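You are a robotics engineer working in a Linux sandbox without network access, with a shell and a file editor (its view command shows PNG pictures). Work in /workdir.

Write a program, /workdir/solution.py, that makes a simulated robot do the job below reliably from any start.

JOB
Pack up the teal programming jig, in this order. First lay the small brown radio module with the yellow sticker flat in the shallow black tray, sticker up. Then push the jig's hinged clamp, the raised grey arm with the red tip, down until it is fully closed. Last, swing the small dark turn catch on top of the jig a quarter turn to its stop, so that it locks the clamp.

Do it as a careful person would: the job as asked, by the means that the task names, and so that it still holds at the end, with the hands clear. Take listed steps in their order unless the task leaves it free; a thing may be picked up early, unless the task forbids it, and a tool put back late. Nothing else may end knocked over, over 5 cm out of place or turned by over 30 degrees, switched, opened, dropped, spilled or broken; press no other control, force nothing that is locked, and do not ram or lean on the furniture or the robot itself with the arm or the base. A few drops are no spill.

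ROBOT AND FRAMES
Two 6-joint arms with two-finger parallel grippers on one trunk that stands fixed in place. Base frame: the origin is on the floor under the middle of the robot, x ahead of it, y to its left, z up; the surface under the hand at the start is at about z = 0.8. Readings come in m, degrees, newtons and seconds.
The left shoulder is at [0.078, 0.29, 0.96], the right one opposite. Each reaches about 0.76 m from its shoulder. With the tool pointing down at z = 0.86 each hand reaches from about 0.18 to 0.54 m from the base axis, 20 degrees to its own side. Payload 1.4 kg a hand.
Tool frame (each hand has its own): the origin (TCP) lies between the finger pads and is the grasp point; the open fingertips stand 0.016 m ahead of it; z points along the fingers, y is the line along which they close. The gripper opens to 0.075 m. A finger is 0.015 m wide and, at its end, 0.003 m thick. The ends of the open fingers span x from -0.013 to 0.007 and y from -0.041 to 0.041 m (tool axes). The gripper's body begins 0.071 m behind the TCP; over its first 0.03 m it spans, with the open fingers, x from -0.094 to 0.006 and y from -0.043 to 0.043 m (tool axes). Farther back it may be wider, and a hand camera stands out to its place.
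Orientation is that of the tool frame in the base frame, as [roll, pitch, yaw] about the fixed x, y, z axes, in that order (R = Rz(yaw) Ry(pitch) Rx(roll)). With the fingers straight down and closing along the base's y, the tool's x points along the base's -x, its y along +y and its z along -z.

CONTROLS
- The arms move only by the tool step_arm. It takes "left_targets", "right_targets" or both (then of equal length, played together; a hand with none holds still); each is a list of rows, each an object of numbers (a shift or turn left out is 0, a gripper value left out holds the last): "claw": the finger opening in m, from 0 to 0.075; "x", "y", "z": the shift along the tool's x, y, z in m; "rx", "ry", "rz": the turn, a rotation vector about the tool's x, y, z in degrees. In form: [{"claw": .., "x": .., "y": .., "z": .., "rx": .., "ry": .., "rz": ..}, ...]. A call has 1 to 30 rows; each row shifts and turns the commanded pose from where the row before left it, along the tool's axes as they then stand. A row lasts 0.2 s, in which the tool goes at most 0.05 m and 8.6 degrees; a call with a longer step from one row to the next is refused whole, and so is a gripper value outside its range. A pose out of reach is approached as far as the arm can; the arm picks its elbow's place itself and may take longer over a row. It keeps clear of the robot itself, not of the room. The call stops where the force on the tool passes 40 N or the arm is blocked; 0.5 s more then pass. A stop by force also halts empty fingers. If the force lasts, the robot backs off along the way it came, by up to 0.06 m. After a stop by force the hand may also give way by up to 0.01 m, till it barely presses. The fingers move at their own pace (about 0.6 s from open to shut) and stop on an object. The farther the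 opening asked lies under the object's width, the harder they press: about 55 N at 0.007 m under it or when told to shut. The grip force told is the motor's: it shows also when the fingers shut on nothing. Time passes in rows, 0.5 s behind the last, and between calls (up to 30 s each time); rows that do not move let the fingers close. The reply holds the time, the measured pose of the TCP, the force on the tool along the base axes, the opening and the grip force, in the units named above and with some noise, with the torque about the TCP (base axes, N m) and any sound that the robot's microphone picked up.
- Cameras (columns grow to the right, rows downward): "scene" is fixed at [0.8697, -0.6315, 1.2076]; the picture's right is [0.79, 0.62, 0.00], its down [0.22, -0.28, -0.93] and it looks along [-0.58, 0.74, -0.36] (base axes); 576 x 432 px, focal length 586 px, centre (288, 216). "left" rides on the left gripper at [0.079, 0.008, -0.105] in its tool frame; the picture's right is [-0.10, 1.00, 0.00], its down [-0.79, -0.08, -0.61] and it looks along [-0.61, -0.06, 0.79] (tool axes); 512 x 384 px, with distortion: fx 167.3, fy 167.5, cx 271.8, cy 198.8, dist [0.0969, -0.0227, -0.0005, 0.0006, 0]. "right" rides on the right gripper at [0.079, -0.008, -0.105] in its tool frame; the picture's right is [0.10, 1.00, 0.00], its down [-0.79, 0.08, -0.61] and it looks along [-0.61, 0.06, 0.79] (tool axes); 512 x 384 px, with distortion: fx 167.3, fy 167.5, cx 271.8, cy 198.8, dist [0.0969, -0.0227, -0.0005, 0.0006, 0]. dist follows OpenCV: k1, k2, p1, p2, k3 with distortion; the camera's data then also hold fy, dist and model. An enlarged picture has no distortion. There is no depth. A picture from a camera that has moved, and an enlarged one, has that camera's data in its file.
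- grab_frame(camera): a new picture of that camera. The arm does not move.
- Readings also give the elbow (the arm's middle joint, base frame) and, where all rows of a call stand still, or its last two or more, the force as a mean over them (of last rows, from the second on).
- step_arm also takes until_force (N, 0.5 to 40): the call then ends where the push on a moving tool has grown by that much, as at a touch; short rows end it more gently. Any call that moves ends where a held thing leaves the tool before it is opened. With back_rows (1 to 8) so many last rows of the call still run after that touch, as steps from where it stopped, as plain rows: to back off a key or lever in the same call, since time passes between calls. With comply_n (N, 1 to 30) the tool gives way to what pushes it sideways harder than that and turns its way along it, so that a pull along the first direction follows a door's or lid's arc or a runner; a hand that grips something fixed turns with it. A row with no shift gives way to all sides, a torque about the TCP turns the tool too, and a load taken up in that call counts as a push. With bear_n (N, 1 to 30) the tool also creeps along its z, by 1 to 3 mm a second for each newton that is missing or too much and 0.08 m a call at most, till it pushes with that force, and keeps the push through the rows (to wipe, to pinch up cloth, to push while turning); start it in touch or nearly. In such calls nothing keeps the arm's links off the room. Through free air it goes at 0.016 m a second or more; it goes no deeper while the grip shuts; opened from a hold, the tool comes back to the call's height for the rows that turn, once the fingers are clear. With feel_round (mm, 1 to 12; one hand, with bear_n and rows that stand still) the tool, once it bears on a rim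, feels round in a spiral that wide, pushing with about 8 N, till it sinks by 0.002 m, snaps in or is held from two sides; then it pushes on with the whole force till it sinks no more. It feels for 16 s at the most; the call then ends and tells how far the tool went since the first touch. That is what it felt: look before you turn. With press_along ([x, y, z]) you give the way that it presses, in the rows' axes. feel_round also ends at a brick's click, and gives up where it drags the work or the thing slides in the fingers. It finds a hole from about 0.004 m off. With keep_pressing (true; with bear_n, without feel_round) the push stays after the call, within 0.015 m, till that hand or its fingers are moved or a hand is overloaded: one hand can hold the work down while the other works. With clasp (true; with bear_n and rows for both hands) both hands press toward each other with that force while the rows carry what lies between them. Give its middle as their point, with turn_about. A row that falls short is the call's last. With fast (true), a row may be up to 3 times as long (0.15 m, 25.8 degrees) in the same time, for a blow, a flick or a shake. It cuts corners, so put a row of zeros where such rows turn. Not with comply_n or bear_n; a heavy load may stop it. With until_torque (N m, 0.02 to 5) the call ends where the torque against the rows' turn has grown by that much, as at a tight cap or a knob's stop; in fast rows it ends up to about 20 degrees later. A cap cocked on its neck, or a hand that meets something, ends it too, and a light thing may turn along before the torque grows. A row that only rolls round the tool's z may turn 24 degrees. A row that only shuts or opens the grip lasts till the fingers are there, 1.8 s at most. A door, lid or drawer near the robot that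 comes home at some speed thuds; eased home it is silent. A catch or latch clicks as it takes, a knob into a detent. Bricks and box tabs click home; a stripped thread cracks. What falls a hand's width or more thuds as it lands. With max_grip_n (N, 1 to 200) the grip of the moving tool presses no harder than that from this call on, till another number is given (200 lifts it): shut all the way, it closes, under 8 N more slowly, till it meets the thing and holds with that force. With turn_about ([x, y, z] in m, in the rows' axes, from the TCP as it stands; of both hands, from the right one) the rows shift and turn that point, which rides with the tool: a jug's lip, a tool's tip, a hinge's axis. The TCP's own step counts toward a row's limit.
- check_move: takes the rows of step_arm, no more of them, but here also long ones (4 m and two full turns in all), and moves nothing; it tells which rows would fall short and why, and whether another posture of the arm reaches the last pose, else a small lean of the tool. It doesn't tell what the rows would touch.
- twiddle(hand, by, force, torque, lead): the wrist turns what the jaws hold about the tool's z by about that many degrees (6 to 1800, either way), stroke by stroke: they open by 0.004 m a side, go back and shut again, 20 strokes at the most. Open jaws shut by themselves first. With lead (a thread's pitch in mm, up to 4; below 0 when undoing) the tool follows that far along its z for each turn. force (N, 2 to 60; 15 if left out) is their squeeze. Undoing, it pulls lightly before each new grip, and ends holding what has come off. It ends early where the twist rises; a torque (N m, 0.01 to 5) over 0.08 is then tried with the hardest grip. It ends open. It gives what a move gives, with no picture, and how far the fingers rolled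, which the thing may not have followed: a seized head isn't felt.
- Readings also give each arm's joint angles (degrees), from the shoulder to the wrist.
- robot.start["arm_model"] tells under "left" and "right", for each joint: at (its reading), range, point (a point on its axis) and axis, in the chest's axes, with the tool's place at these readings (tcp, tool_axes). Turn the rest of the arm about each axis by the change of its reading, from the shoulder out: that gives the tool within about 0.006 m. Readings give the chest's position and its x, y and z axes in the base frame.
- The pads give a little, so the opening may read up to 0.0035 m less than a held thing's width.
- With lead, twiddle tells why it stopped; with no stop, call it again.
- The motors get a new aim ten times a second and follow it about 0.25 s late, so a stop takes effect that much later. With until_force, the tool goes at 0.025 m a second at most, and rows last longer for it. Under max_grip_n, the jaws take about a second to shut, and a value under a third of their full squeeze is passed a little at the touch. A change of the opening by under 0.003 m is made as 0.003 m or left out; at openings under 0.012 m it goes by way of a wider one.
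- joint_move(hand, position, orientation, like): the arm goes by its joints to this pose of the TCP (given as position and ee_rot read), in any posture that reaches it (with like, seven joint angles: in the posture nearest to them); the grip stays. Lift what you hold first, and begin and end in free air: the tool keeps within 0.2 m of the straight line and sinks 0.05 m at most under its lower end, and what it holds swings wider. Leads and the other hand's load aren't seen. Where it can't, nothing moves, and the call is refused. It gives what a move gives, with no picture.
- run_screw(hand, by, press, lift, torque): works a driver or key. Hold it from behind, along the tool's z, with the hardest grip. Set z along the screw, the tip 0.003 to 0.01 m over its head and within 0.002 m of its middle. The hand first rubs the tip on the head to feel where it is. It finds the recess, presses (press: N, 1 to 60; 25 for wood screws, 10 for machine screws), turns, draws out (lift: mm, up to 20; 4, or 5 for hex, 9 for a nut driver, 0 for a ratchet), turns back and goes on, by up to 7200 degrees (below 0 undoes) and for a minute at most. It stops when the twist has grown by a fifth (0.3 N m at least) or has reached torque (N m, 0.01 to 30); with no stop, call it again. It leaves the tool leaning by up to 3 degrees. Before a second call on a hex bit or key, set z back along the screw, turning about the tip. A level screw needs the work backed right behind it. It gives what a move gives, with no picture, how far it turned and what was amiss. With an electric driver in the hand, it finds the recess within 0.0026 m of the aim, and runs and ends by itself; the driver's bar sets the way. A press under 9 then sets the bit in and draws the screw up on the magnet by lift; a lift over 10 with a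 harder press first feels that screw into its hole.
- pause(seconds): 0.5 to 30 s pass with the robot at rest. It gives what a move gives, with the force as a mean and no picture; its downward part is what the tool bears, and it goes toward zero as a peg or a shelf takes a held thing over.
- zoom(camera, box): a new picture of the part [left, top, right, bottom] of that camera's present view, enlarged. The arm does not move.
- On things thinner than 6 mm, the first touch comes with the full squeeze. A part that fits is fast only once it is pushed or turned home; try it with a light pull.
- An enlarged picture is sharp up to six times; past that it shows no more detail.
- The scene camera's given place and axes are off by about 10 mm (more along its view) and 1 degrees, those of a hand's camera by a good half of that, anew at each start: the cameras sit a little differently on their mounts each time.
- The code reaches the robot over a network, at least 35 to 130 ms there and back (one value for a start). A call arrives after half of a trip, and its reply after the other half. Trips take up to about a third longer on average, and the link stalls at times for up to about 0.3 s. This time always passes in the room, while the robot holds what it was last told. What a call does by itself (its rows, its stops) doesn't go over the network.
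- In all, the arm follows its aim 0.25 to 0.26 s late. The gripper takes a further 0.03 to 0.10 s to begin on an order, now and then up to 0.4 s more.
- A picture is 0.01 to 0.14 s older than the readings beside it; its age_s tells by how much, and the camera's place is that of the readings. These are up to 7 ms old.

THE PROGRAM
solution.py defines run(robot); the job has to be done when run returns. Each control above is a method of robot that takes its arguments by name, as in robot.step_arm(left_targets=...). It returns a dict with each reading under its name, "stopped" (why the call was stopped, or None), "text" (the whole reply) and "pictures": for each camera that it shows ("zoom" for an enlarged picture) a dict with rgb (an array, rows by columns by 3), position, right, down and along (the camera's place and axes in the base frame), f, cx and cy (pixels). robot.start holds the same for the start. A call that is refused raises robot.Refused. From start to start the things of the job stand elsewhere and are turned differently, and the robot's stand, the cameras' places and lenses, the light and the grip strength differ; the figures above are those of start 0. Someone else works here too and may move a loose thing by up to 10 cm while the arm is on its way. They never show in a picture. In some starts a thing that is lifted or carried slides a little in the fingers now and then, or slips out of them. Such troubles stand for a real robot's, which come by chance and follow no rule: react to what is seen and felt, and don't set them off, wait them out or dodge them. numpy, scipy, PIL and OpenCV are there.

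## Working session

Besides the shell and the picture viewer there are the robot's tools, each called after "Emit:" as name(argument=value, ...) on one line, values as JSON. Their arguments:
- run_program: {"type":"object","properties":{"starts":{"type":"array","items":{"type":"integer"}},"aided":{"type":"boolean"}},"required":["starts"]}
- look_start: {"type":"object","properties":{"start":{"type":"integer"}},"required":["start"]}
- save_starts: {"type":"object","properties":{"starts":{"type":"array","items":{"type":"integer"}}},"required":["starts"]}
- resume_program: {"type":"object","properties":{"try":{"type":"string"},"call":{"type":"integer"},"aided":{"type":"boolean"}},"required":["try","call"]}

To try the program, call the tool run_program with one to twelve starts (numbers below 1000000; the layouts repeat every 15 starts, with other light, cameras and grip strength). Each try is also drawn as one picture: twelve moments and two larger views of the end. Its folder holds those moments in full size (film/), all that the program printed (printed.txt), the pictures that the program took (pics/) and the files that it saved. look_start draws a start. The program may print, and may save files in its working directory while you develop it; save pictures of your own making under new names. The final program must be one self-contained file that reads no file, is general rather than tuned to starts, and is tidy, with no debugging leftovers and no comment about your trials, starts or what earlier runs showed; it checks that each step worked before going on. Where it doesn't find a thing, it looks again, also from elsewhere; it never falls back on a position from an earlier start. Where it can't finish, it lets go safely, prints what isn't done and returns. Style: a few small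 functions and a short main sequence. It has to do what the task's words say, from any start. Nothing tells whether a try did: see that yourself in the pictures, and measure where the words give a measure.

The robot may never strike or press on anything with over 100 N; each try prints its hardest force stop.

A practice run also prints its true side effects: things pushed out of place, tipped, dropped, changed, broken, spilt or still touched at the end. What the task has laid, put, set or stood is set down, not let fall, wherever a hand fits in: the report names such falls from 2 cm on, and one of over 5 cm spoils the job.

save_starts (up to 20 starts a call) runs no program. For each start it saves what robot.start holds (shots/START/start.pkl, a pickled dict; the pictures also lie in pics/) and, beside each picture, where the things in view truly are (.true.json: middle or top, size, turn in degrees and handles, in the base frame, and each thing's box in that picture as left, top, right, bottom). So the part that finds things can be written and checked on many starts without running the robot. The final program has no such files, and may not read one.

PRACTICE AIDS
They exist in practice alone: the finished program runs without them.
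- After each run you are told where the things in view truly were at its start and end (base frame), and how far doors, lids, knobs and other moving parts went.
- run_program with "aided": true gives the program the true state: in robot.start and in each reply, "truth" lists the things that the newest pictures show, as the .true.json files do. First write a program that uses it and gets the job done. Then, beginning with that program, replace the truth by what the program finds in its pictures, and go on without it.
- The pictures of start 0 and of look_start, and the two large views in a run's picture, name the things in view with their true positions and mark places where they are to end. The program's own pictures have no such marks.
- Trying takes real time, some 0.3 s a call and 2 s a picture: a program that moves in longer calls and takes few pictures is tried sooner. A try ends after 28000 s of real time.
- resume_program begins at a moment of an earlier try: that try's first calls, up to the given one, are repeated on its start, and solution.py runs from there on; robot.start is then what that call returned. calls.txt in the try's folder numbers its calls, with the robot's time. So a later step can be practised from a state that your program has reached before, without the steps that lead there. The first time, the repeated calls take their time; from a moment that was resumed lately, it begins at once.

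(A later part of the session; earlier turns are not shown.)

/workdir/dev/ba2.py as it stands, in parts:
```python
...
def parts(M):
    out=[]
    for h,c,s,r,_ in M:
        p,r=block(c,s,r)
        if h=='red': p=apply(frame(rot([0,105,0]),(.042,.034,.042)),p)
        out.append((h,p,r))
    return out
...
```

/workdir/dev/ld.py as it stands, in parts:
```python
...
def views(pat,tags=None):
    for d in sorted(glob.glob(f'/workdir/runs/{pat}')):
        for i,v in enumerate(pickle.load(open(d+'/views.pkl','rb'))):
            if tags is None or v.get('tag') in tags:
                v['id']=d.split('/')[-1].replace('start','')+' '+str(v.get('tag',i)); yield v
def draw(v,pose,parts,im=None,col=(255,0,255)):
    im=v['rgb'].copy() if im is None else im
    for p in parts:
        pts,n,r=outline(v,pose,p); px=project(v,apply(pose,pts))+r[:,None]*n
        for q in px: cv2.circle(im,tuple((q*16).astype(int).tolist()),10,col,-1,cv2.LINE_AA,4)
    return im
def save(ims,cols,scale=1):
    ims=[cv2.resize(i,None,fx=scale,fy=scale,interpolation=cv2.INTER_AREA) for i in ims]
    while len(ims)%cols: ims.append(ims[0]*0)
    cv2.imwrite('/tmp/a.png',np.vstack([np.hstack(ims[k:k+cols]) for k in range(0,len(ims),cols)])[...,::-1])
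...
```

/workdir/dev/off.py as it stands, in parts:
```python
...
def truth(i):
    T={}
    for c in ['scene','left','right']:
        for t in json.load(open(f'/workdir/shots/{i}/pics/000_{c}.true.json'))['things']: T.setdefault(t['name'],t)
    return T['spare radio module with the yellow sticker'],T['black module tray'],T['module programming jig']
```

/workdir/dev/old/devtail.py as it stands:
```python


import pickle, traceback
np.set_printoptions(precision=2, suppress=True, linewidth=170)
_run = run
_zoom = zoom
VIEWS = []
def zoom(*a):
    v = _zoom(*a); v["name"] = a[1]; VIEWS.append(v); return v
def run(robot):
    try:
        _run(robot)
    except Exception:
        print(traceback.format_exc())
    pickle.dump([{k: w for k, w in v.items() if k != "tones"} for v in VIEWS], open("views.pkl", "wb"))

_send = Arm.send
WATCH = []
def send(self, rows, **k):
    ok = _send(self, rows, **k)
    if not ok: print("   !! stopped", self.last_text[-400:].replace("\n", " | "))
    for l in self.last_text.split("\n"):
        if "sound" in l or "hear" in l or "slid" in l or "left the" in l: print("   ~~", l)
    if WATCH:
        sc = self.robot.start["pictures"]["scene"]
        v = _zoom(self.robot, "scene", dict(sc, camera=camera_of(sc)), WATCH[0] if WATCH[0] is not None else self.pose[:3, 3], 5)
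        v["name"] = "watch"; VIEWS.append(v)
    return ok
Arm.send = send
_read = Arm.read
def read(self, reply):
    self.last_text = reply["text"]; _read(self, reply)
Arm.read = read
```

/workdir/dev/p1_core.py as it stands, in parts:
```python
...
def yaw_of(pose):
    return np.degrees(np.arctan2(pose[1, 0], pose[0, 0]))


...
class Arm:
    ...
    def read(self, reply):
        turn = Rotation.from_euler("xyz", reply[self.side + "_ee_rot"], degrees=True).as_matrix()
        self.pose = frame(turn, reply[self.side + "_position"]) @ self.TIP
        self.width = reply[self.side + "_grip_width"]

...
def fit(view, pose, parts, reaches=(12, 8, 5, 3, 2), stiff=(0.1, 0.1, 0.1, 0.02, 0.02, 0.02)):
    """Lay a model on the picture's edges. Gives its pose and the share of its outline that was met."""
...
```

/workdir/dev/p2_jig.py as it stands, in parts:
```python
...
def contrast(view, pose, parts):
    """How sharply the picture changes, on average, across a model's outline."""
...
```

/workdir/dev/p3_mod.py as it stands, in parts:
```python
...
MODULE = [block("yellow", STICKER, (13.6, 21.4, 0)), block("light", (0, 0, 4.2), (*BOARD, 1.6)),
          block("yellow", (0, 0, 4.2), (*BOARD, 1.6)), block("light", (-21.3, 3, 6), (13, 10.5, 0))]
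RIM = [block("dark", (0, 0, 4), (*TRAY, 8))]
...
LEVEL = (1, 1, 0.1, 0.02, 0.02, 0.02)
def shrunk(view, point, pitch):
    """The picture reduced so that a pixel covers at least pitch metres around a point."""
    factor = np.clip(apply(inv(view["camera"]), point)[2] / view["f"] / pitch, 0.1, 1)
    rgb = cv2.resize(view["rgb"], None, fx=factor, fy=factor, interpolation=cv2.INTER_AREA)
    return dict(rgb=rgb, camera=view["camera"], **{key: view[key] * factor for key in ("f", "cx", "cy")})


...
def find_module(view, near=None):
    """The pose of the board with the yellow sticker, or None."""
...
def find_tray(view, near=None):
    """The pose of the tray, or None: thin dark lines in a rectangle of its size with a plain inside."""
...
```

```bash
cd /workdir/dev; cat p3_mod.py p4_move.py e6.py devtail.py
```

```text
# ---------------------------------------------------------------- the module and the tray
# Their frames: on the table under their middles, x along their length (the module's toward its sticker).

BOARD, TRAY = np.array([66, 31]), np.array([150, 100])
STICKER = np.array([25.5, 3.5, 5])
MODULE = [block("yellow", STICKER, (13.6, 21.4, 0)), block("light", (0, 0, 4.2), (*BOARD, 1.6)),
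          block("yellow", (0, 0, 4.2), (*BOARD, 1.6)), block("light", (-21.3, 3, 6), (13, 10.5, 0))]
RIM = [block("dark", (0, 0, 4), (*TRAY, 8))]
REACH = 0.7
LEVEL = (1, 1, 0.1, 0.02, 0.02, 0.02)


def shrunk(view, point, pitch):
    """The picture reduced so that a pixel covers at least pitch metres around a point."""
    factor = np.clip(apply(inv(view["camera"]), point)[2] / view["f"] / pitch, 0.1, 1)
    rgb = cv2.resize(view["rgb"], None, fx=factor, fy=factor, interpolation=cv2.INTER_AREA)
    return dict(rgb=rgb, camera=view["camera"], **{key: view[key] * factor for key in ("f", "cx", "cy")})


def best_match(view, guesses, parts, reaches, least):
    """The best fit of a model from these rough poses, or None if none is convincing."""
    best = None
    for guess in guesses:
        pose = fit(shrunk(view, guess[:3, 3], 0.001), guess, parts, reaches, LEVEL)[0]
        pose, share = fit(view, pose, parts, (3, 2), LEVEL)
        score = share * contrast(view, pose, parts[:1])
        if score > least and pose[2, 2] > 0.9:
            best, least = pose, score
    return best


def find_module(view, near=None):
    """The pose of the board with the yellow sticker, or None."""
    r, g, b = channels(view)
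    yellow = (g - b > 0.75 * (r - b)) & (r - b > 0.75 * (g - b)) & (g - b > 0.3 * g) & (g > 110)
    eye, guesses = view["camera"][:3, 3], []
    for spot in patches(view, yellow, TABLE_Z + STICKER[2] * MM, 120, 800):
        def placed(yaw, scale):
            return frame((0, 0, yaw), eye + (spot - eye) * scale) @ frame(at=-STICKER * MM)

        if spot[0] < REACH:
            small = shrunk(view, spot, 0.0015)
            yaw, _ = max(itertools.product(range(0, 360, 5), (0.85, 1, 1.15)),
                         key=lambda guess: contrast(small, placed(*guess), MODULE))
            guesses += [placed(yaw, scale) for scale in np.arange(0.75, 1.26, 0.05)]
    return best_match(view, guesses, MODULE, (3, 2), 0.42)


def find_tray(view, near=None):
    """The pose of the tray, or None: thin dark lines in a rectangle of its size with a plain inside."""
    pitch, found = 0.002, []
    top, places = top_view(view, TABLE_Z + 0.004, (0.4, -0.12), (0.4, 0.4), pitch)
    grey = np.log(top.mean(2, dtype=np.float32) + 10)
    seen = cv2.erode((top.max(2) > 0).astype(np.uint8), np.ones((7, 7)))
    lines = np.minimum(cv2.morphologyEx(grey, cv2.MORPH_BLACKHAT, np.ones((7, 7))), 0.3) * seen
    length, width = TRAY * MM / pitch
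    for yaw in range(0, 180, 3):
        warp = cv2.getRotationMatrix2D((len(top) / 2, len(top) / 2), -yaw, 1)
        turned = cv2.warpAffine(lines, warp, lines.shape)
        score = -4 * np.sqrt(cv2.blur(turned, (int(width * 0.7), int(length * 0.7))).clip(0))
        for axis, (apart, run) in enumerate(((length, width), (width, length))):
            side = cv2.dilate(cv2.blur(np.sqrt(turned), (int(run * 0.8), 1)[::1 - 2 * axis]), np.ones((5, 5)))
            score += np.roll(side, int(apart / 2), axis) + np.roll(side, -int(apart / 2), axis)
        _, best, _, at = cv2.minMaxLoc(cv2.blur(score, (3, 3)))
        column, row = cv2.invertAffineTransform(warp) @ (*at, 1)
        found.append((best, yaw, places[0, 0] + (row * pitch, column * pitch, -0.004)))
    guesses = [frame((0, 0, yaw), at) for _, yaw, at in sorted(found, key=lambda f: -f[0])[:5]]
    return best_match(view, guesses + ([] if near is None else [near]), RIM, (12, 8, 5, 3, 2), 0.2)


# ---------------------------------------------------------------- step 1: the module into the tray

HOVER, LOW = 0.07, 0.022


def scene_look(robot, point, power):
    picture = robot.start["pictures"]["scene"]
    return zoom(robot, "scene", dict(picture, camera=camera_of(picture)), point, power)


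def views_around(arm):
    """Pictures of the table from one place after another."""
    for x, y, heading, tilt in ((0.3, 0.15, 0, 8), (0.39, 0.06, 0, 16), (0.3, 0.02, -25, 12), (0.36, 0.3, 0, 14),
                                (0.44, 0.12, -15, 30)):
        arm.swing(hand_pose((x, y * arm.sign, 1.0), heading * arm.sign, tilt), OPEN)
        yield arm.look(apply(arm.pose, (0.05, 0, 0.2)), 1.4)
    park(arm)
    yield scene_look(arm.robot, (0.42, -0.08, TABLE_Z), 1.3)


def search(arm, **finders):
    """Look around until each of these things has been seen."""
    found = dict.fromkeys(finders)
    for view in views_around(arm):
        found = {name: finders[name](view) if pose is None else pose for name, pose in found.items()}
        missing = [name for name, pose in found.items() if pose is None]
        if not missing:
            return [frame((0, 0, yaw_of(pose)), (*pose[:2, 3], TABLE_Z)) for pose in found.values()]
    raise Trouble(f"the {missing[0]} is not to be seen")


def over(thing, heading, tilt, height):
    """Hand pose with the fingertips' lowest corner this high over a thing's middle."""
    return hand_pose(thing[:3, 3] + (0, 0, height + 0.0065 * np.sin(np.radians(tilt))), heading, tilt)


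def plan_carry(arms, module, tray):
    """An arm and tilt, the turn of the hand against the module, and its heading over the tray."""
    for tilt, arm, flip in itertools.product(range(10, 41, 5), arms, (0, 180)):
        start = yaw_of(module) + flip
        take = [over(module, start, tilt, height) for height in (HOVER, -0.01, LOW)]
        if arm.reaches(*take):
            for end in sorted(start + np.arange(-120, 121, 15),
                              key=lambda end: abs(end - start) / 2 + abs((end - yaw_of(tray) + 90) % 180 - 90)):
                lay = [over(tray, end, tilt, height) for height in (LOW, -0.01, HOVER)]
                if arm.reaches(*lay) and arm.reaches(take[-1], lay[0]):
                    return arm, tilt, flip, end
    return None


def sight(arm, find, thing, power):
    """The thing's pose, from a look at where it was or else from wider looks."""
    for view in (lambda: arm.look(thing[:3, 3], power), lambda: arm.look(thing[:3, 3], 1.1),
                 lambda: scene_look(arm.robot, thing[:3, 3], 2)):
        seen = find(view(), thing)
        if seen is not None:
            return seen
    raise Trouble("a thing is no longer where it was")


def close_in(arm, find, thing, power, pose_over, high):
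    """Come down close over a thing, looking anew at each stage; follow it at height high if it has moved."""
    height = high
    for _ in range(6):
        arm.glide(pose_over(thing, height), step=0.015)
        seen = sight(arm, find, thing, power)
        arm.anchor()
        shift, thing = gap(seen, thing), seen
        if height == LOW and shift < 0.01:
            return thing
        if height < high and shift > 0.04:
            arm.glide(raised(arm.pose, high - height))
        height = high if shift > 0.04 else LOW
    raise Trouble("a thing does not keep its place")


def touch_down(arm, pose):
    """Lower the hand toward this pose and on, until what is under it stops it."""
    arm.glide(raised(pose, 0.004), step=0.005)
    for depth in range(0, 25, 4):
        before = arm.pose[2, 3]
        arm.glide(raised(pose, -depth * MM))
        if before - arm.pose[2, 3] < 0.0015:
            return


def holds_module(arm):
    return abs(arm.width / MM - BOARD[1]) < 5


def let_go(arm):
    """Set down what the hand holds, open it and lift it clear."""
    if holds_module(arm):
        touch_down(arm, raised(arm.pose, -LOW))
    ...


def lies_in(module, tray):
    if module is None or tray is None:
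        return False
    corners = np.array([[-1, -1], [-1, 1], [1, -1], [1, 1]]) * BOARD / 2
    inside = apply(inv(tray) @ module, np.c_[corners, np.zeros(4)] * MM)[:, :2] / MM
    return (np.abs(inside) < TRAY / 2 - 1).all()


def carry_module(arms):
    left, right = arms
    module, tray = search(right, module=find_module, tray=find_tray)
    arm, tilt, flip, heading = plan_carry((right, left), module, tray)
    print("plan", arm.side, tilt, flip, heading)
    if arm is left:
        park(right)

    def over_module(module, height):
        return over(module, yaw_of(module) + flip, tilt, height)

    def over_tray(tray, height):
        return over(tray, heading, tilt, height)

    arm.swing(over_tray(tray, HOVER), 0.055)
    tray = sight(arm, find_tray, tray, 1.5)
    arm.swing(over_module(module, HOVER))
    module = close_in(arm, find_module, module, 2.2, over_module, HOVER)
    touch_down(arm, over_module(module, 0))
    arm.grip(0, 25)
    print("width", arm.width)
    if not holds_module(arm):
        raise Trouble("the module was missed")
    arm.glide(over_module(module, LOW), step=0.005)
    arm.anchor()
    tray = close_in(arm, find_tray, tray, 1.3, over_tray, LOW)
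    print("width", arm.width)
    touch_down(arm, over_tray(tray, 0.002))
    arm.grip(0.045)
    arm.glide(over_tray(tray, HOVER))
    view = arm.look(tray[:3, 3], 1.5)
    print("lies in", lies_in(find_module(view), find_tray(view, tray)))


def run(robot):
    arms = Arm(robot, "left"), Arm(robot, "right")
    for arm in arms:
        calibrate(arm)
    carry_module(arms)


import pickle, traceback
np.set_printoptions(precision=1, suppress=True, linewidth=170)
_run, _zoom, _look, _send, _read = run, zoom, Arm.look, Arm.send, Arm.read
VIEWS, WATCH, LOG = [], [], open("log.txt", "w")
def log(*a): print(*a, file=LOG, flush=True)
def zoom(*a):
    v = _zoom(*a); v["name"] = a[1]; VIEWS.append(v); return v
def look(self, *a):
    v = _look(self, *a); v["hand"] = self.pose; VIEWS[-1] = v; return v
def show(p):
    return "None" if p is None else f"{p[:3,3]/MM} tilt {turn_of(frame((0,0,-yaw_of(p)))@p)[:2]} yaw {yaw_of(p):.0f}"
def run(robot):
    try:
        _run(robot)
    except Exception:
        print(traceback.format_exc())
    pickle.dump([{k: w for k, w in v.items() if k != "tones"} for v in VIEWS], open("views.pkl", "wb"))
def read(self, reply):
    self.reply = reply; _read(self, reply)
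def send(self, rows, **k):
    import sys
    who = [f.name for f in traceback.extract_stack()[-5:-1] if f.name not in ("play", "glide", "swing", "_run", "run")]
    want = self.forward(self.q)[0]
    try:
        _send(self, rows, **k)
    except Trouble as e:
        log("   !!", e, self.reply["text"][-300:].replace("\n", " | ")); raise
    finally:
        r = self.reply
        log(f" {r['t']:.0f}s {self.side[0]} {'/'.join(who[-2:])} n{len(rows)} at {self.pose[:3,3]/MM} err {(self.pose-want)[:3,3]/MM} F {np.array(r[self.side+'_wrist_force'])} w {self.width/MM:.1f}",
            *[l for l in r["text"].split("\n") if "sound" in l or "hear" in l or "slid" in l or "left the" in l])
        if WATCH:
            sc = self.robot.start["pictures"]["scene"]
            v = _zoom(self.robot, "scene", dict(sc, camera=camera_of(sc)), WATCH[0] if WATCH[0] is not None else self.pose[:3, 3], 5)
            v["name"] = "watch"; VIEWS.append(v)
Arm.look, Arm.send, Arm.read = look, send, read
def wrap(name):
    f = globals()[name]
    def g(view, *a):
        p = f(view, *a); log(f"   {name} #{len(VIEWS)-1}", show(p)); return p
    globals()[name] = g
for _n in ("find_module", "find_tray", "find_jig"):
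    if _n in globals(): wrap(_n)
```

```bash
cd /workdir/dev; cat e3.py ld.py off.py vs.py vt.py t8.py t11.py; ls ../runs; cat ../runs/012*4*/log.txt | head -60
```

```text
def run(robot):
    arm = Arm(robot, "left")
    calibrate(arm)
    print("mount", arm.mount[:3, 3] / MM, turn_of(arm.mount))
    scene = robot.start["pictures"]["scene"]
    jig = jig_guesses(dict(scene, camera=camera_of(scene)))[0]
    print(jig[:3, 3] * 1000, yaw_of(jig))
    arm.swing(hand_pose((0.42, 0.1, 0.98), -10, 35))
    view = arm.look(jig[:3, 3], 2)
    jig = best_fit(view, jig_guesses(view), JIG, 0.4)
    def insp():
        j, a, b = inspect_jig(arm, jig)
        print("jig", j[:3, 3] * 1000, turn_of(j), a, b)
        return j, a, b
    jig, clamp, catch = insp()
    WATCH.append(jig[:3,3]+[0.04,0.045,0.07])
    push_clamp(arm, jig, clamp)
    jig, clamp, catch = insp()
    if clamp < 4:
        twist_catch(arm, jig, catch, 30)
        jig, clamp, catch = insp()
        push_catch(arm, jig)
        jig, clamp, catch = insp()
exec(open('p1_core.py').read()); exec(open('p2_jig.py').read())
import pickle,glob,time
np.set_printoptions(precision=2, suppress=True, linewidth=170)
def views(pat,tags=None):
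    for d in sorted(glob.glob(f'/workdir/runs/{pat}')):
        for i,v in enumerate(pickle.load(open(d+'/views.pkl','rb'))):
            if tags is None or v.get('tag') in tags:
                v['id']=d.split('/')[-1].replace('start','')+' '+str(v.get('tag',i)); yield v
def draw(v,pose,parts,im=None,col=(255,0,255)):
    im=v['rgb'].copy() if im is None else im
    for p in parts:
        pts,n,r=outline(v,pose,p); px=project(v,apply(pose,pts))+r[:,None]*n
        for q in px: cv2.circle(im,tuple((q*16).astype(int).tolist()),10,col,-1,cv2.LINE_AA,4)
    return im
def save(ims,cols,scale=1):
    ims=[cv2.resize(i,None,fx=scale,fy=scale,interpolation=cv2.INTER_AREA) for i in ims]
    while len(ims)%cols: ims.append(ims[0]*0)
    cv2.imwrite('/tmp/a.png',np.vstack([np.hstack(ims[k:k+cols]) for k in range(0,len(ims),cols)])[...,::-1])
def flat(v,pose,z,hx,hy,pitch):
    xs,ys=np.arange(-hx,hx,pitch),np.arange(hy,-hy,-pitch)
    P=np.stack(np.meshgrid(xs,ys,[z]),-1)[:,:,0]*MM
    return cv2.remap(v['rgb'],project(v,apply(pose,P)).astype('f4'),None,cv2.INTER_CUBIC)
import pickle,json,numpy as np
np.set_printoptions(precision=2, suppress=True, linewidth=170)
class Fake:
    def __init__(s,i): s.start=pickle.load(open(f'/workdir/shots/{i}/start.pkl','rb'))
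def truth(i):
    T={}
    for c in ['scene','left','right']:
        for t in json.load(open(f'/workdir/shots/{i}/pics/000_{c}.true.json'))['things']: T.setdefault(t['name'],t)
    return T['spare radio module with the yellow sticker'],T['black module tray'],T['module programming jig']
import sys,pickle,cv2,numpy as np
run,name,cols,scale=sys.argv[1],sys.argv[2].split(','),int(sys.argv[3]),float(sys.argv[4])
V=[(i,v) for i,v in enumerate(pickle.load(open(f'/workdir/runs/{run}/views.pkl','rb'))) if v['name'] in name]
if len(sys.argv)>5: V=eval('V['+sys.argv[5]+']') if ':' in sys.argv[5] else [v for v in V if v[0] in eval('['+sys.argv[5]+']')]
w,h=int(512*scale),int(384*scale)
ims=[]
for i,v in V:
    im=cv2.resize((255*(v['rgb']/255.)**.8).astype('u1'),(w,h),interpolation=cv2.INTER_AREA); cv2.putText(im,str(i),(3,14),0,.5,(255,255,0)); ims.append(im)
while len(ims)%cols: ims.append(ims[0]*0)
cv2.imwrite('/tmp/a.png',np.vstack([np.hstack(ims[k:k+cols]) for k in range(0,len(ims),cols)])[...,::-1])
print([i for i,v in V])
import sys,pickle,cv2,numpy as np,glob
pat,tags,cols,scale=sys.argv[1],sys.argv[2].split(','),int(sys.argv[3]),float(sys.argv[4])
w,h=int(512*scale),int(384*scale); ims=[]
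for d in sorted(glob.glob(f'/workdir/runs/{pat}')):
    for v in pickle.load(open(d+'/views.pkl','rb')):
        if v.get('tag') in tags:
            im=cv2.resize((255*(v['rgb']/255.)**.8).astype('u1'),(w,h),interpolation=cv2.INTER_AREA); cv2.putText(im,d.split('start')[-1]+' '+v['tag'],(3,14),0,.5,(255,255,0)); ims.append(im)
while len(ims)%cols: ims.append(ims[0]*0)
cv2.imwrite('/tmp/a.png',np.vstack([np.hstack(ims[k:k+cols]) for k in range(0,len(ims),cols)])[...,::-1])
exec(open('ld.py').read()); exec(open('p3_mod.py').read()); from off import *
import sys
def und(p):
    K=np.array([[p['f'],0,p['cx']-.5],[0,p['fy'],p['cy']-.5],[0,0,1]]); f=p['f']*1.2
    K2=np.array([[f,0,270],[0,f,240],[0,0,1]])
    return dict(rgb=cv2.undistort(p['rgb'],K,p['dist'],None,K2),camera=camera_of(p),f=f,cx=270.5,cy=240.5)
def items():
    if sys.argv[1]=='runs':
        for v in views('010_*',['survey1','survey2','mod90','mod35','tray35','tray90']):
            yield v['id'],v,v['truth']['spare radio module with the yellow sticker'],v['truth']['black module tray']
    else:
        for i in range(35):
            s=Fake(i).start; m,t,j=truth(i)
            for c in ('left','right'): yield f'{i}{c[0]}',und(s['pictures'][c]),m,t
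for name,v,m,t in items():
    line=name
    for fn,T in ((find_module,m),(find_tray,t)):
        SCORES=[]; p=fn(v)
        d=lambda q:np.linalg.norm(q[:2,3]-T['centre'][:2])
        good=max([s[:2] for s in SCORES if d(s[2])<0.05],default=(0,0)); bad=max([s[:2] for s in SCORES if d(s[2])>=0.05],default=(0,0))
        line+=f" | {'none' if p is None else 'ok' if d(p)<0.05 else 'FAR'} {good[0]:.2f} ({good[1]:.2f}) bad {bad[0]:.2f} ({bad[1]:.2f})"+('' if p is None or sys.argv[1]!='runs' else f" z {p[2,3]*1000-800:.0f}")
    print(line,flush=True)
for f in ('p1_core','p2_jig','p3_mod','p4_move'): exec(open(f+'.py').read())
from off import *; import time
for i in range(15):
    r=Fake(i); m,t,j=truth(i); L,R=Arm(r,'left'),Arm(r,'right')
    t0=time.time(); p=plan_carry((R,L),frame((0,0,m['yaw']),(*m['centre'][:2],0.8)),frame((0,0,t['yaw']+90),(*t['centre'][:2],0.8)))
    print(i,p and (p[0].side,*p[1:]),round(time.time()-t0,1))
for a in (L,R):
    print([a.solve(hand_pose((x, y * a.sign, 1.0), heading * a.sign, tilt),a.zero) is not None for x, y, heading, tilt in ((0.3, 0.15, 0, 8), (0.39, 0.06, 0, 16), (0.3, 0.02, -25, 12), (0.36, 0.3, 0, 14),(0.44, 0.12, -15, 30))])
    print([a.solve(hand_pose((0.38, 0.4 * a.sign, 1.05), h * a.sign, 70),a.zero) for h in (20,-10,45,-30)])
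002_start0
003_start0
003_start2
004_start1
005_start1
006_start1
007_start1
008_start1
009_start10
009_start11
009_start12
009_start13
009_start14
009_start3
009_start4
009_start5
009_start6
009_start7
009_start8
009_start9
010_start12
010_start14
010_start2
010_start4
010_start6
010_start7
010_start9
012_start11
012_start4
012_start6
 7s l calibrate/park n30 at [ 387.9  352.8 1024.3] err [-1.5  0.1  2. ] F [3.5 0.6 3.5] w 74.9
 9s l calibrate/park n10 at [ 378.5  400.6 1052.3] err [-1.5  0.6  2.3] F [ 2.2 -1.2  4.8] w 74.9
 18s r calibrate/park n30 at [ 380.8 -252.8 1008.7] err [-1.3 -1.2  1.9] F [0.9 1.4 2.6] w 74.9
 22s r calibrate/park n21 at [ 378.  -399.4 1052.9] err [-2.   0.6  2.9] F [1.5 0.6 1.4] w 74.9
 28s r calibrate/park n19 at [ 380.3 -401.  1044.8] err [ 0.3 -1.  -5.2] F [-0.1  2.3 -2.5] w 74.9
 36s r search/views_around n30 at [ 375.7 -244.3 1003.7] err [-0.6  0.8 -3.3] F [-2.4 -0.9 -1.9] w 74.9
 42s r search/views_around n26 at [ 299.1 -149.6  996.7] err [-0.9  0.4 -3.3] F [-3.9 -4.2 -4.1] w 74.9
   find_module #3 [431.8  67.4 786.3] tilt [0.3 0.6] yaw 6
   find_tray #3 [391.3 -98.1 787.6] tilt [-0. -2.] yaw 156
 51s r carry_module/park n30 at [ 388.5 -310.4 1023.4] err [-1.8 -0.5  2.2] F [1.8 0.6 2.3] w 74.9
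 54s r carry_module/park n14 at [ 378.2 -401.9 1052.6] err [-1.8 -1.9  2.6] F [1.1 2.2 3. ] w 74.9
 61s l carry_module n30 at [ 494.6  201.9 1029.8] err [ 0.6  0.5 -3.5] F [-5.1  1.8 -3.2] w 54.9
 67s l carry_module n30 at [441.3 -48.1 914.8] err [ 0.2 -0.3 -0.3] F [-7.6  7.4 -2.5] w 54.9
 69s l carry_module n8 at [391.4 -98.8 870.2] err [ 0.1 -0.8 -1.5] F [-7.6 10.1 -2.2] w 54.9
   find_tray #4 [406.8 -75.9 798. ] tilt [1.9 2.5] yaw 159
 75s l carry_module n23 at [431.   69.4 870.7] err [-0.8  2.  -0.9] F [ 6.4 -4.  -0.8] w 54.9
 76s l carry_module/close_in n1 at [430.9  69.5 870.6] err [-0.9  2.1 -1. ] F [ 4.1 -2.9  0.1] w 54.9
   find_module #5 [426.3  64.4 806.9] tilt [-2.1  2.5] yaw 11
 78s l carry_module/close_in n3 at [425.9  63.4 829.4] err [-0.4 -1.  -1.2] F [ 2.4 -0.3  1.9] w 54.9
   find_module #6 [423.9  62.8 804.7] tilt [-2.1  1.6] yaw 11
 80s l carry_module/touch_down n4 at [424.5  62.7 812.4] err [ 0.6 -0.1  2.1] F [-0.5  0.1  1.4] w 54.9
 81s l carry_module/touch_down n1 at [423.4  63.2 807.2] err [-0.4  0.4  0.9] F [ 0.4 -0.2  0.8] w 54.9
 81s l carry_module/touch_down n1 at [423.2  62.5 805.4] err [-0.6 -0.3  3.1] F [-0.7  0.8  3.9] w 54.9
 82s l carry_module/touch_down n1 at [423.3  62.5 805.2] err [-0.5 -0.3  6.9] F [ 2.5 -1.   5.9] w 54.9
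 84s l carry_module/grip n1 at [425.8  58.9 804.9] err [ 1.9 -4.   6.5] F [-1.8  2.   3.8] w 30.4
 86s l carry_module n6 at [423.4  61.5 827.6] err [-0.4 -1.3 -0.8] F [-0.5  0.2 -2.8] w 30.4
 89s l carry_module/close_in n10 at [408.3 -75.9 824.3] err [ 1.6 -0.1  2.6] F [ 1.8 -2.2 -0.5] w 30.4
   find_tray #7 [ 800.8 -264.2  800.4] tilt [ 1.3 -0.1] yaw 69
```

```bash
cd /workdir/dev; python vs.py 012_start4 left,right 3 0.8 3,4,5,6,7; cat ../runs/012_start6/log.txt | tail -32; cat ../runs/012_start4/printed.txt | tail; ls ../runs/012_start4
```

```text
[3, 4, 5, 6, 7]
 7s l calibrate/park n30 at [ 390.   297.2 1015.2] err [-0.6  0.9  2.4] F [ 3.2 -0.7  2.6] w 74.9
 11s l calibrate/park n17 at [ 378.8  399.1 1051.9] err [-1.2 -0.9  1.9] F [-0.6 -0.9 -0.3] w 74.9
 19s r calibrate/park n30 at [ 384.2 -228.8 1010. ] err [-1.4 -0.7  1.2] F [0.9 2.  1.7] w 74.9
 25s r calibrate/park n25 at [ 377.6 -401.  1053.5] err [-2.4 -1.   3.5] F [1.9 1.  2.5] w 74.9
 33s r search/views_around n30 at [ 357.2 -212.7  997.9] err [ 0.6  1.2 -3.8] F [-3.3 -2.9 -4.9] w 74.9
 36s r search/views_around n14 at [ 300.5 -149.9  997.7] err [ 0.5  0.1 -2.3] F [-2.8 -2.3 -2.9] w 74.9
   find_module #2 [491.4  41.3 770.7] tilt [0.2 0.7] yaw 1
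   find_tray #2 [ 486.2 -191.4  759.3] tilt [0.2 0.2] yaw -0
 44s r carry_module n21 at [ 484.3 -192.5  870.4] err [-1.9 -1.1 -2.3] F [1.  1.1 2.5] w 55.0
   find_tray #3 [ 479.3 -179.8  802.9] tilt [-1.3  2. ] yaw -1
 51s r carry_module n30 at [500.9  16.2 874. ] err [-0.4  1.  -1.6] F [-6.4 -5.  -1.4] w 55.0
 52s r carry_module n4 at [490.3  42.  870.9] err [-1.1  0.7 -1.9] F [-9.  -9.1 -2.2] w 55.0
 53s r carry_module/close_in n1 at [490.4  42.  871. ] err [-1.   0.8 -1.8] F [-5.8 -5.  -1.2] w 55.0
   find_module #4 [485.5  44.2 796.1] tilt [-0.8  5.8] yaw 2
 56s r carry_module/close_in n4 at [487.5  44.4 828.4] err [2.  0.3 7.5] F [2.7 2.1 2.2] w 55.0
   find_module #5 [499.9  47.  783.4] tilt [-0.2  0.6] yaw 3
 58s r carry_module/close_in n2 at [497.   44.  801.4] err [-2.9 -2.9 -6.7] F [1.4 2.1 0.5] w 55.0
   find_module #6 [503.8  46.4 786.1] tilt [0.  0.9] yaw 2
 60s r carry_module/touch_down n3 at [503.9  48.  796.5] err [0.  1.5 3.7] F [-8.5 -6.8  2.1] w 55.0
 61s r carry_module/touch_down n1 at [503.6  47.8 796.3] err [-0.2  1.4  7.5] F [-7.  -5.1  4.9] w 55.0
 63s r carry_module/grip n1 at [505.5  46.2 796.4] err [ 1.7 -0.2  7.6] F [1.3 0.7 4.4] w 30.4
 66s r carry_module n5 at [505.8  47.3 811.2] err [2.  0.9 0.4] F [-0.5  0.1 -2.1] w 30.4
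 69s r carry_module/close_in n16 at [ 476.5 -179.   828.2] err [-2.8  0.8  0.5] F [ 7.6  2.5 -2.1] w 30.4
   find_tray #7 [ 487.9 -172.   784.4] tilt [1.2 3.5] yaw -0
 71s r carry_module/close_in n2 at [ 484.3 -172.2  807.1] err [-3.6 -0.2 -2. ] F [-3.8 -2.8  0.9] w 30.4
   find_tray #8 [ 488.  -170.5  785.4] tilt [1.3 3.6] yaw 0
 73s r carry_module/touch_down n3 at [ 490.8 -170.4  796.8] err [2.8 0.1 2.7] F [-0.9  0.2  2.5] w 30.4
 74s r carry_module/touch_down n1 at [ 491.6 -169.8  796.4] err [3.6 0.7 6.2] F [ 0.5 -0.1  3.3] w 30.4
 75s r carry_module/grip n1 at [ 492.6 -169.6  796.4] err [4.6 1.  6.2] F [ 0.7 -0.4  3.5] w 45.2
 77s r carry_module n7 at [ 490.8 -169.   860.4] err [2.8 1.5 2.2] F [-4.1 -1.4 -2.1] w 45.2
   find_module #9 [ 474.3 -168.3  795.2] tilt [-0.3  5.7] yaw 1
   find_tray #9 [ 485.1 -167.4  783.8] tilt [1.2 3.2] yaw 0
  File "solution.py", line 618, in close_in
    arm.glide(pose_over(thing, height), step=0.015)
    ~~~~~~~~~^^^^^^^^^^^^^^^^^^^^^^^^^^^^^^^^^^^^^^
  File "solution.py", line 162, in glide
    self.play(self.route(self.q, goals, step), claw)
    ~~~~~~~~~^^^^^^^^^^^^^^^^^^^^^^^^^^^^^^^^^^^^^^^
  File "solution.py", line 130, in play
    raise Trouble("a place is out of reach")
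<run_path>.Trouble: a place is out of reach

calls.txt
film
film.png
log.txt
pics
printed.txt
solution.py
views.pkl
```

View /tmp/a.png

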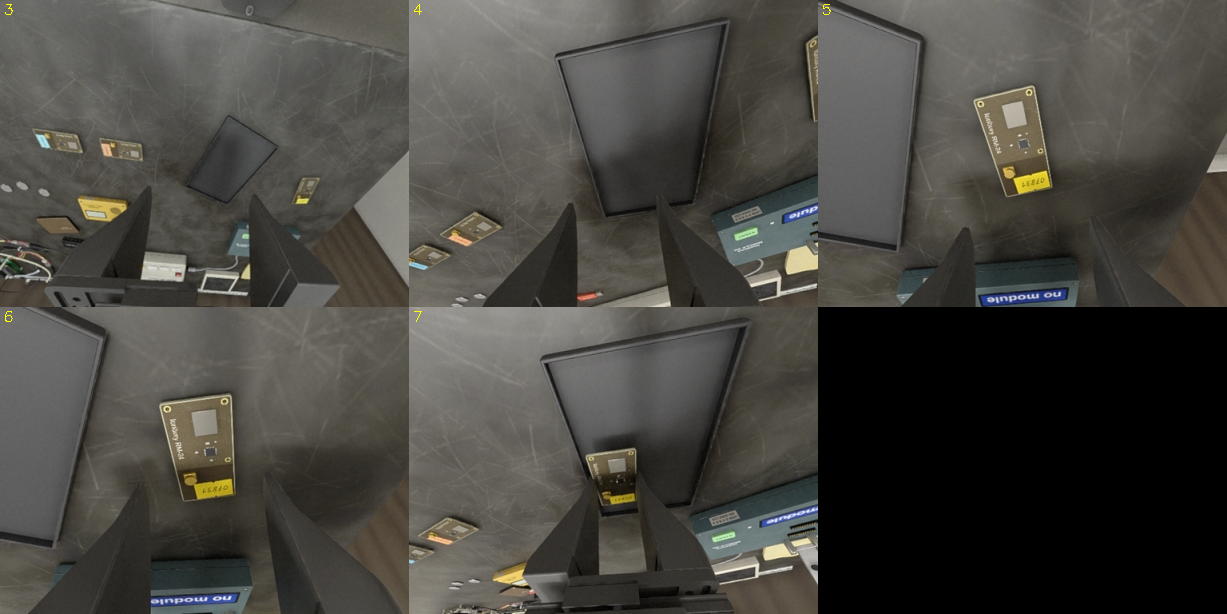

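```bash
cd /workdir/dev; cat > t12.py <<'EOF'
exec(open('ld.py').read()); exec(open('p3_mod.py').read())
_bm=best_match
def best_match(view,guesses,parts,reaches,least):
    for g in guesses:
        pose = fit(shrunk(view, g[:3, 3], 0.001), g, parts, reaches, LEVEL)[0]
        pose, share = fit(view, pose, parts, (3, 2), LEVEL)
        print('   ',g[:3,3]*1000,round(yaw_of(g)),'->',pose[:3,3]*1000,round(yaw_of(pose)),round(share,2),round(contrast(view,pose,parts[:1]),2))
    return _bm(view,guesses,parts,reaches,least)
V=list(views('012_start4')); ims=[]
for k in (4,7):
    p=find_tray(V[k]); ims.append(draw(V[k],p,RIM))
V=list(views('012_start6'))
for k in (3,7,9):
    p=find_tray(V[k]); ims.append(draw(V[k],p,RIM))
best_match=_bm
p=find_module(V[4]); ims.append(draw(V[4],p,MODULE))
save(ims,3,1)
EOF
python t12.py; python - <<'EOF'
import sys; sys.path.insert(0,'/workdir/dev')
from off import *
for i in range(15):
    m,t,j=truth(i); print(i,m['centre'],m['yaw'],t['centre'],t['yaw'],t.get('size'),j['centre'],j['yaw'])
EOF
```

```text
    [406.43 -75.34 800.  ] 159 -> [406.76 -75.86 798.01] 159 0.95 0.74
    [405.99 -75.68 800.  ] 162 -> [406.76 -75.86 797.97] 159 0.95 0.74
    [407.95 -77.56 800.  ] 156 -> [406.76 -75.86 798.01] 159 0.95 0.74
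    [407.52 -76.46 800.  ] 165 -> [406.76 -75.86 797.99] 159 0.95 0.74
    [408.38 -77.13 800.  ] 153 -> [406.75 -75.86 798.02] 159 0.95 0.74
    [ 713.1  -225.19  800.  ] 69 -> [ 698.68 -207.49  820.53] 70 0.25 0.09
    [ 712.61 -225.78  800.  ] 72 -> [ 800.85 -264.22  800.43] 69 0.62 0.42
    [ 665.72 -419.53  800.  ] 129 -> [ 689.93 -440.92  808.9 ] 132 0.43 0.01
    [ 664.24 -422.45  800.  ] 126 -> [ 663.65 -416.51  817.3 ] 133 0.45 -0.02
    [ 664.82 -424.97  800.  ] 123 -> [ 690.61 -440.97  808.03] 133 0.48 0.0
    [ 730.93 -225.46  800.  ] 87 -> [ 847.   -261.75  744.96] 85 0.57 0.24
    [ 730. -228.  800.] 90 -> [ 847.82 -256.1   744.81] 84 0.57 0.24
    [ 729.04 -222.96  800.  ] 84 -> [ 848.63 -262.05  744.25] 85 0.52 0.24
    [ 732.15 -228.77  800.  ] 93 -> [ 850.1  -262.48  743.6 ] 85 0.55 0.24
    [ 728.31 -220.6   800.  ] 81 -> [ 832.06 -216.82  752.73] 85 0.71 0.3
    [ 724.69 -201.12  800.  ] 3 -> [ 759.78 -216.68  782.64] 15 0.26 0.08
    [ 722. -202.  800.] 0 -> [ 708.72 -206.51  808.93] 10 0.29 0.07
    [ 720.21 -200.87  800.  ] 177 -> [ 772.07 -180.15  787.01] 172 0.43 0.09
    [ 587.27 -172.07  800.  ] 168 -> [ 606.4  -179.31  789.75] 154 0.32 0.26
    [ 594.72 -458.92  800.  ] 102 -> [ 616.05 -450.33  801.31] 122 0.25 0.24
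0 [0.43, 0.002, 0.805] -5.0 [0.371, -0.191, 0.804] 60.0 [0.1, 0.15, 0.008] [0.59, 0.04, 0.823] -90.0
1 [0.361, -0.007, 0.805] 51.0 [0.363, -0.244, 0.804] 9.0 [0.1, 0.15, 0.008] [0.64, -0.01, 0.823] -90.0
2 [0.27, 0.006, 0.805] 72.0 [0.423, -0.27, 0.804] 6.0 [0.1, 0.15, 0.008] [0.59, -0.01, 0.823] -90.0
3 [0.373, -0.061, 0.805] 180.0 [0.375, -0.19, 0.804] -12.0 [0.1, 0.15, 0.008] [0.59, 0.04, 0.823] -90.0
4 [0.426, 0.072, 0.805] 9.0 [0.397, -0.091, 0.804] -111.0 [0.1, 0.15, 0.008] [0.59, 0.04, 0.823] -90.0
5 [0.407, 0.071, 0.805] 95.0 [0.342, -0.214, 0.804] 11.0 [0.1, 0.15, 0.008] [0.64, 0.04, 0.823] -90.0
6 [0.488, 0.055, 0.805] 5.0 [0.485, -0.167, 0.804] -88.0 [0.1, 0.15, 0.008] [0.64, 0.04, 0.823] -90.0
7 [0.418, 0.015, 0.805] -128.0 [0.399, -0.236, 0.804] 60.0 [0.1, 0.15, 0.008] [0.59, 0.04, 0.823] -90.0
8 [0.452, -0.009, 0.805] -148.0 [0.361, -0.304, 0.804] -38.0 [0.1, 0.15, 0.008] [0.64, 0.04, 0.823] -90.0
9 [0.48, -0.142, 0.805] 20.0 [0.422, -0.343, 0.804] -160.0 [0.1, 0.15, 0.008] [0.64, -0.01, 0.823] -90.0
10 [0.429, -0.068, 0.805] -129.0 [0.358, -0.225, 0.804] -152.0 [0.1, 0.15, 0.008] [0.64, -0.01, 0.823] -90.0
11 [0.497, 0.095, 0.805] 166.0 [0.349, -0.023, 0.804] -50.0 [0.1, 0.15, 0.008] [0.64, 0.04, 0.823] -90.0
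12 [0.359, 0.11, 0.805] 81.0 [0.277, -0.109, 0.804] -166.0 [0.1, 0.15, 0.008] [0.59, 0.04, 0.823] -90.0
13 [0.377, 0.055, 0.805] 30.0 [0.393, -0.291, 0.804] 111.0 [0.1, 0.15, 0.008] [0.59, 0.04, 0.823] -90.0
14 [0.317, 0.082, 0.805] -51.0 [0.44, -0.135, 0.804] -117.0 [0.1, 0.15, 0.008] [0.59, 0.04, 0.823] -90.0Traceback (most recent call last):
  File "/workdir/dev/t12.py", line 14, in <module>
    p=find_tray(V[k]); ims.append(draw(V[k],p,RIM))
                                  ~~~~^^^^^^^^^^^^
  File "<string>", line 12, in draw
  File "<string>", line 224, in outline
  File "<string>", line 31, in apply
TypeError: 'NoneType' object is not subscriptable
```

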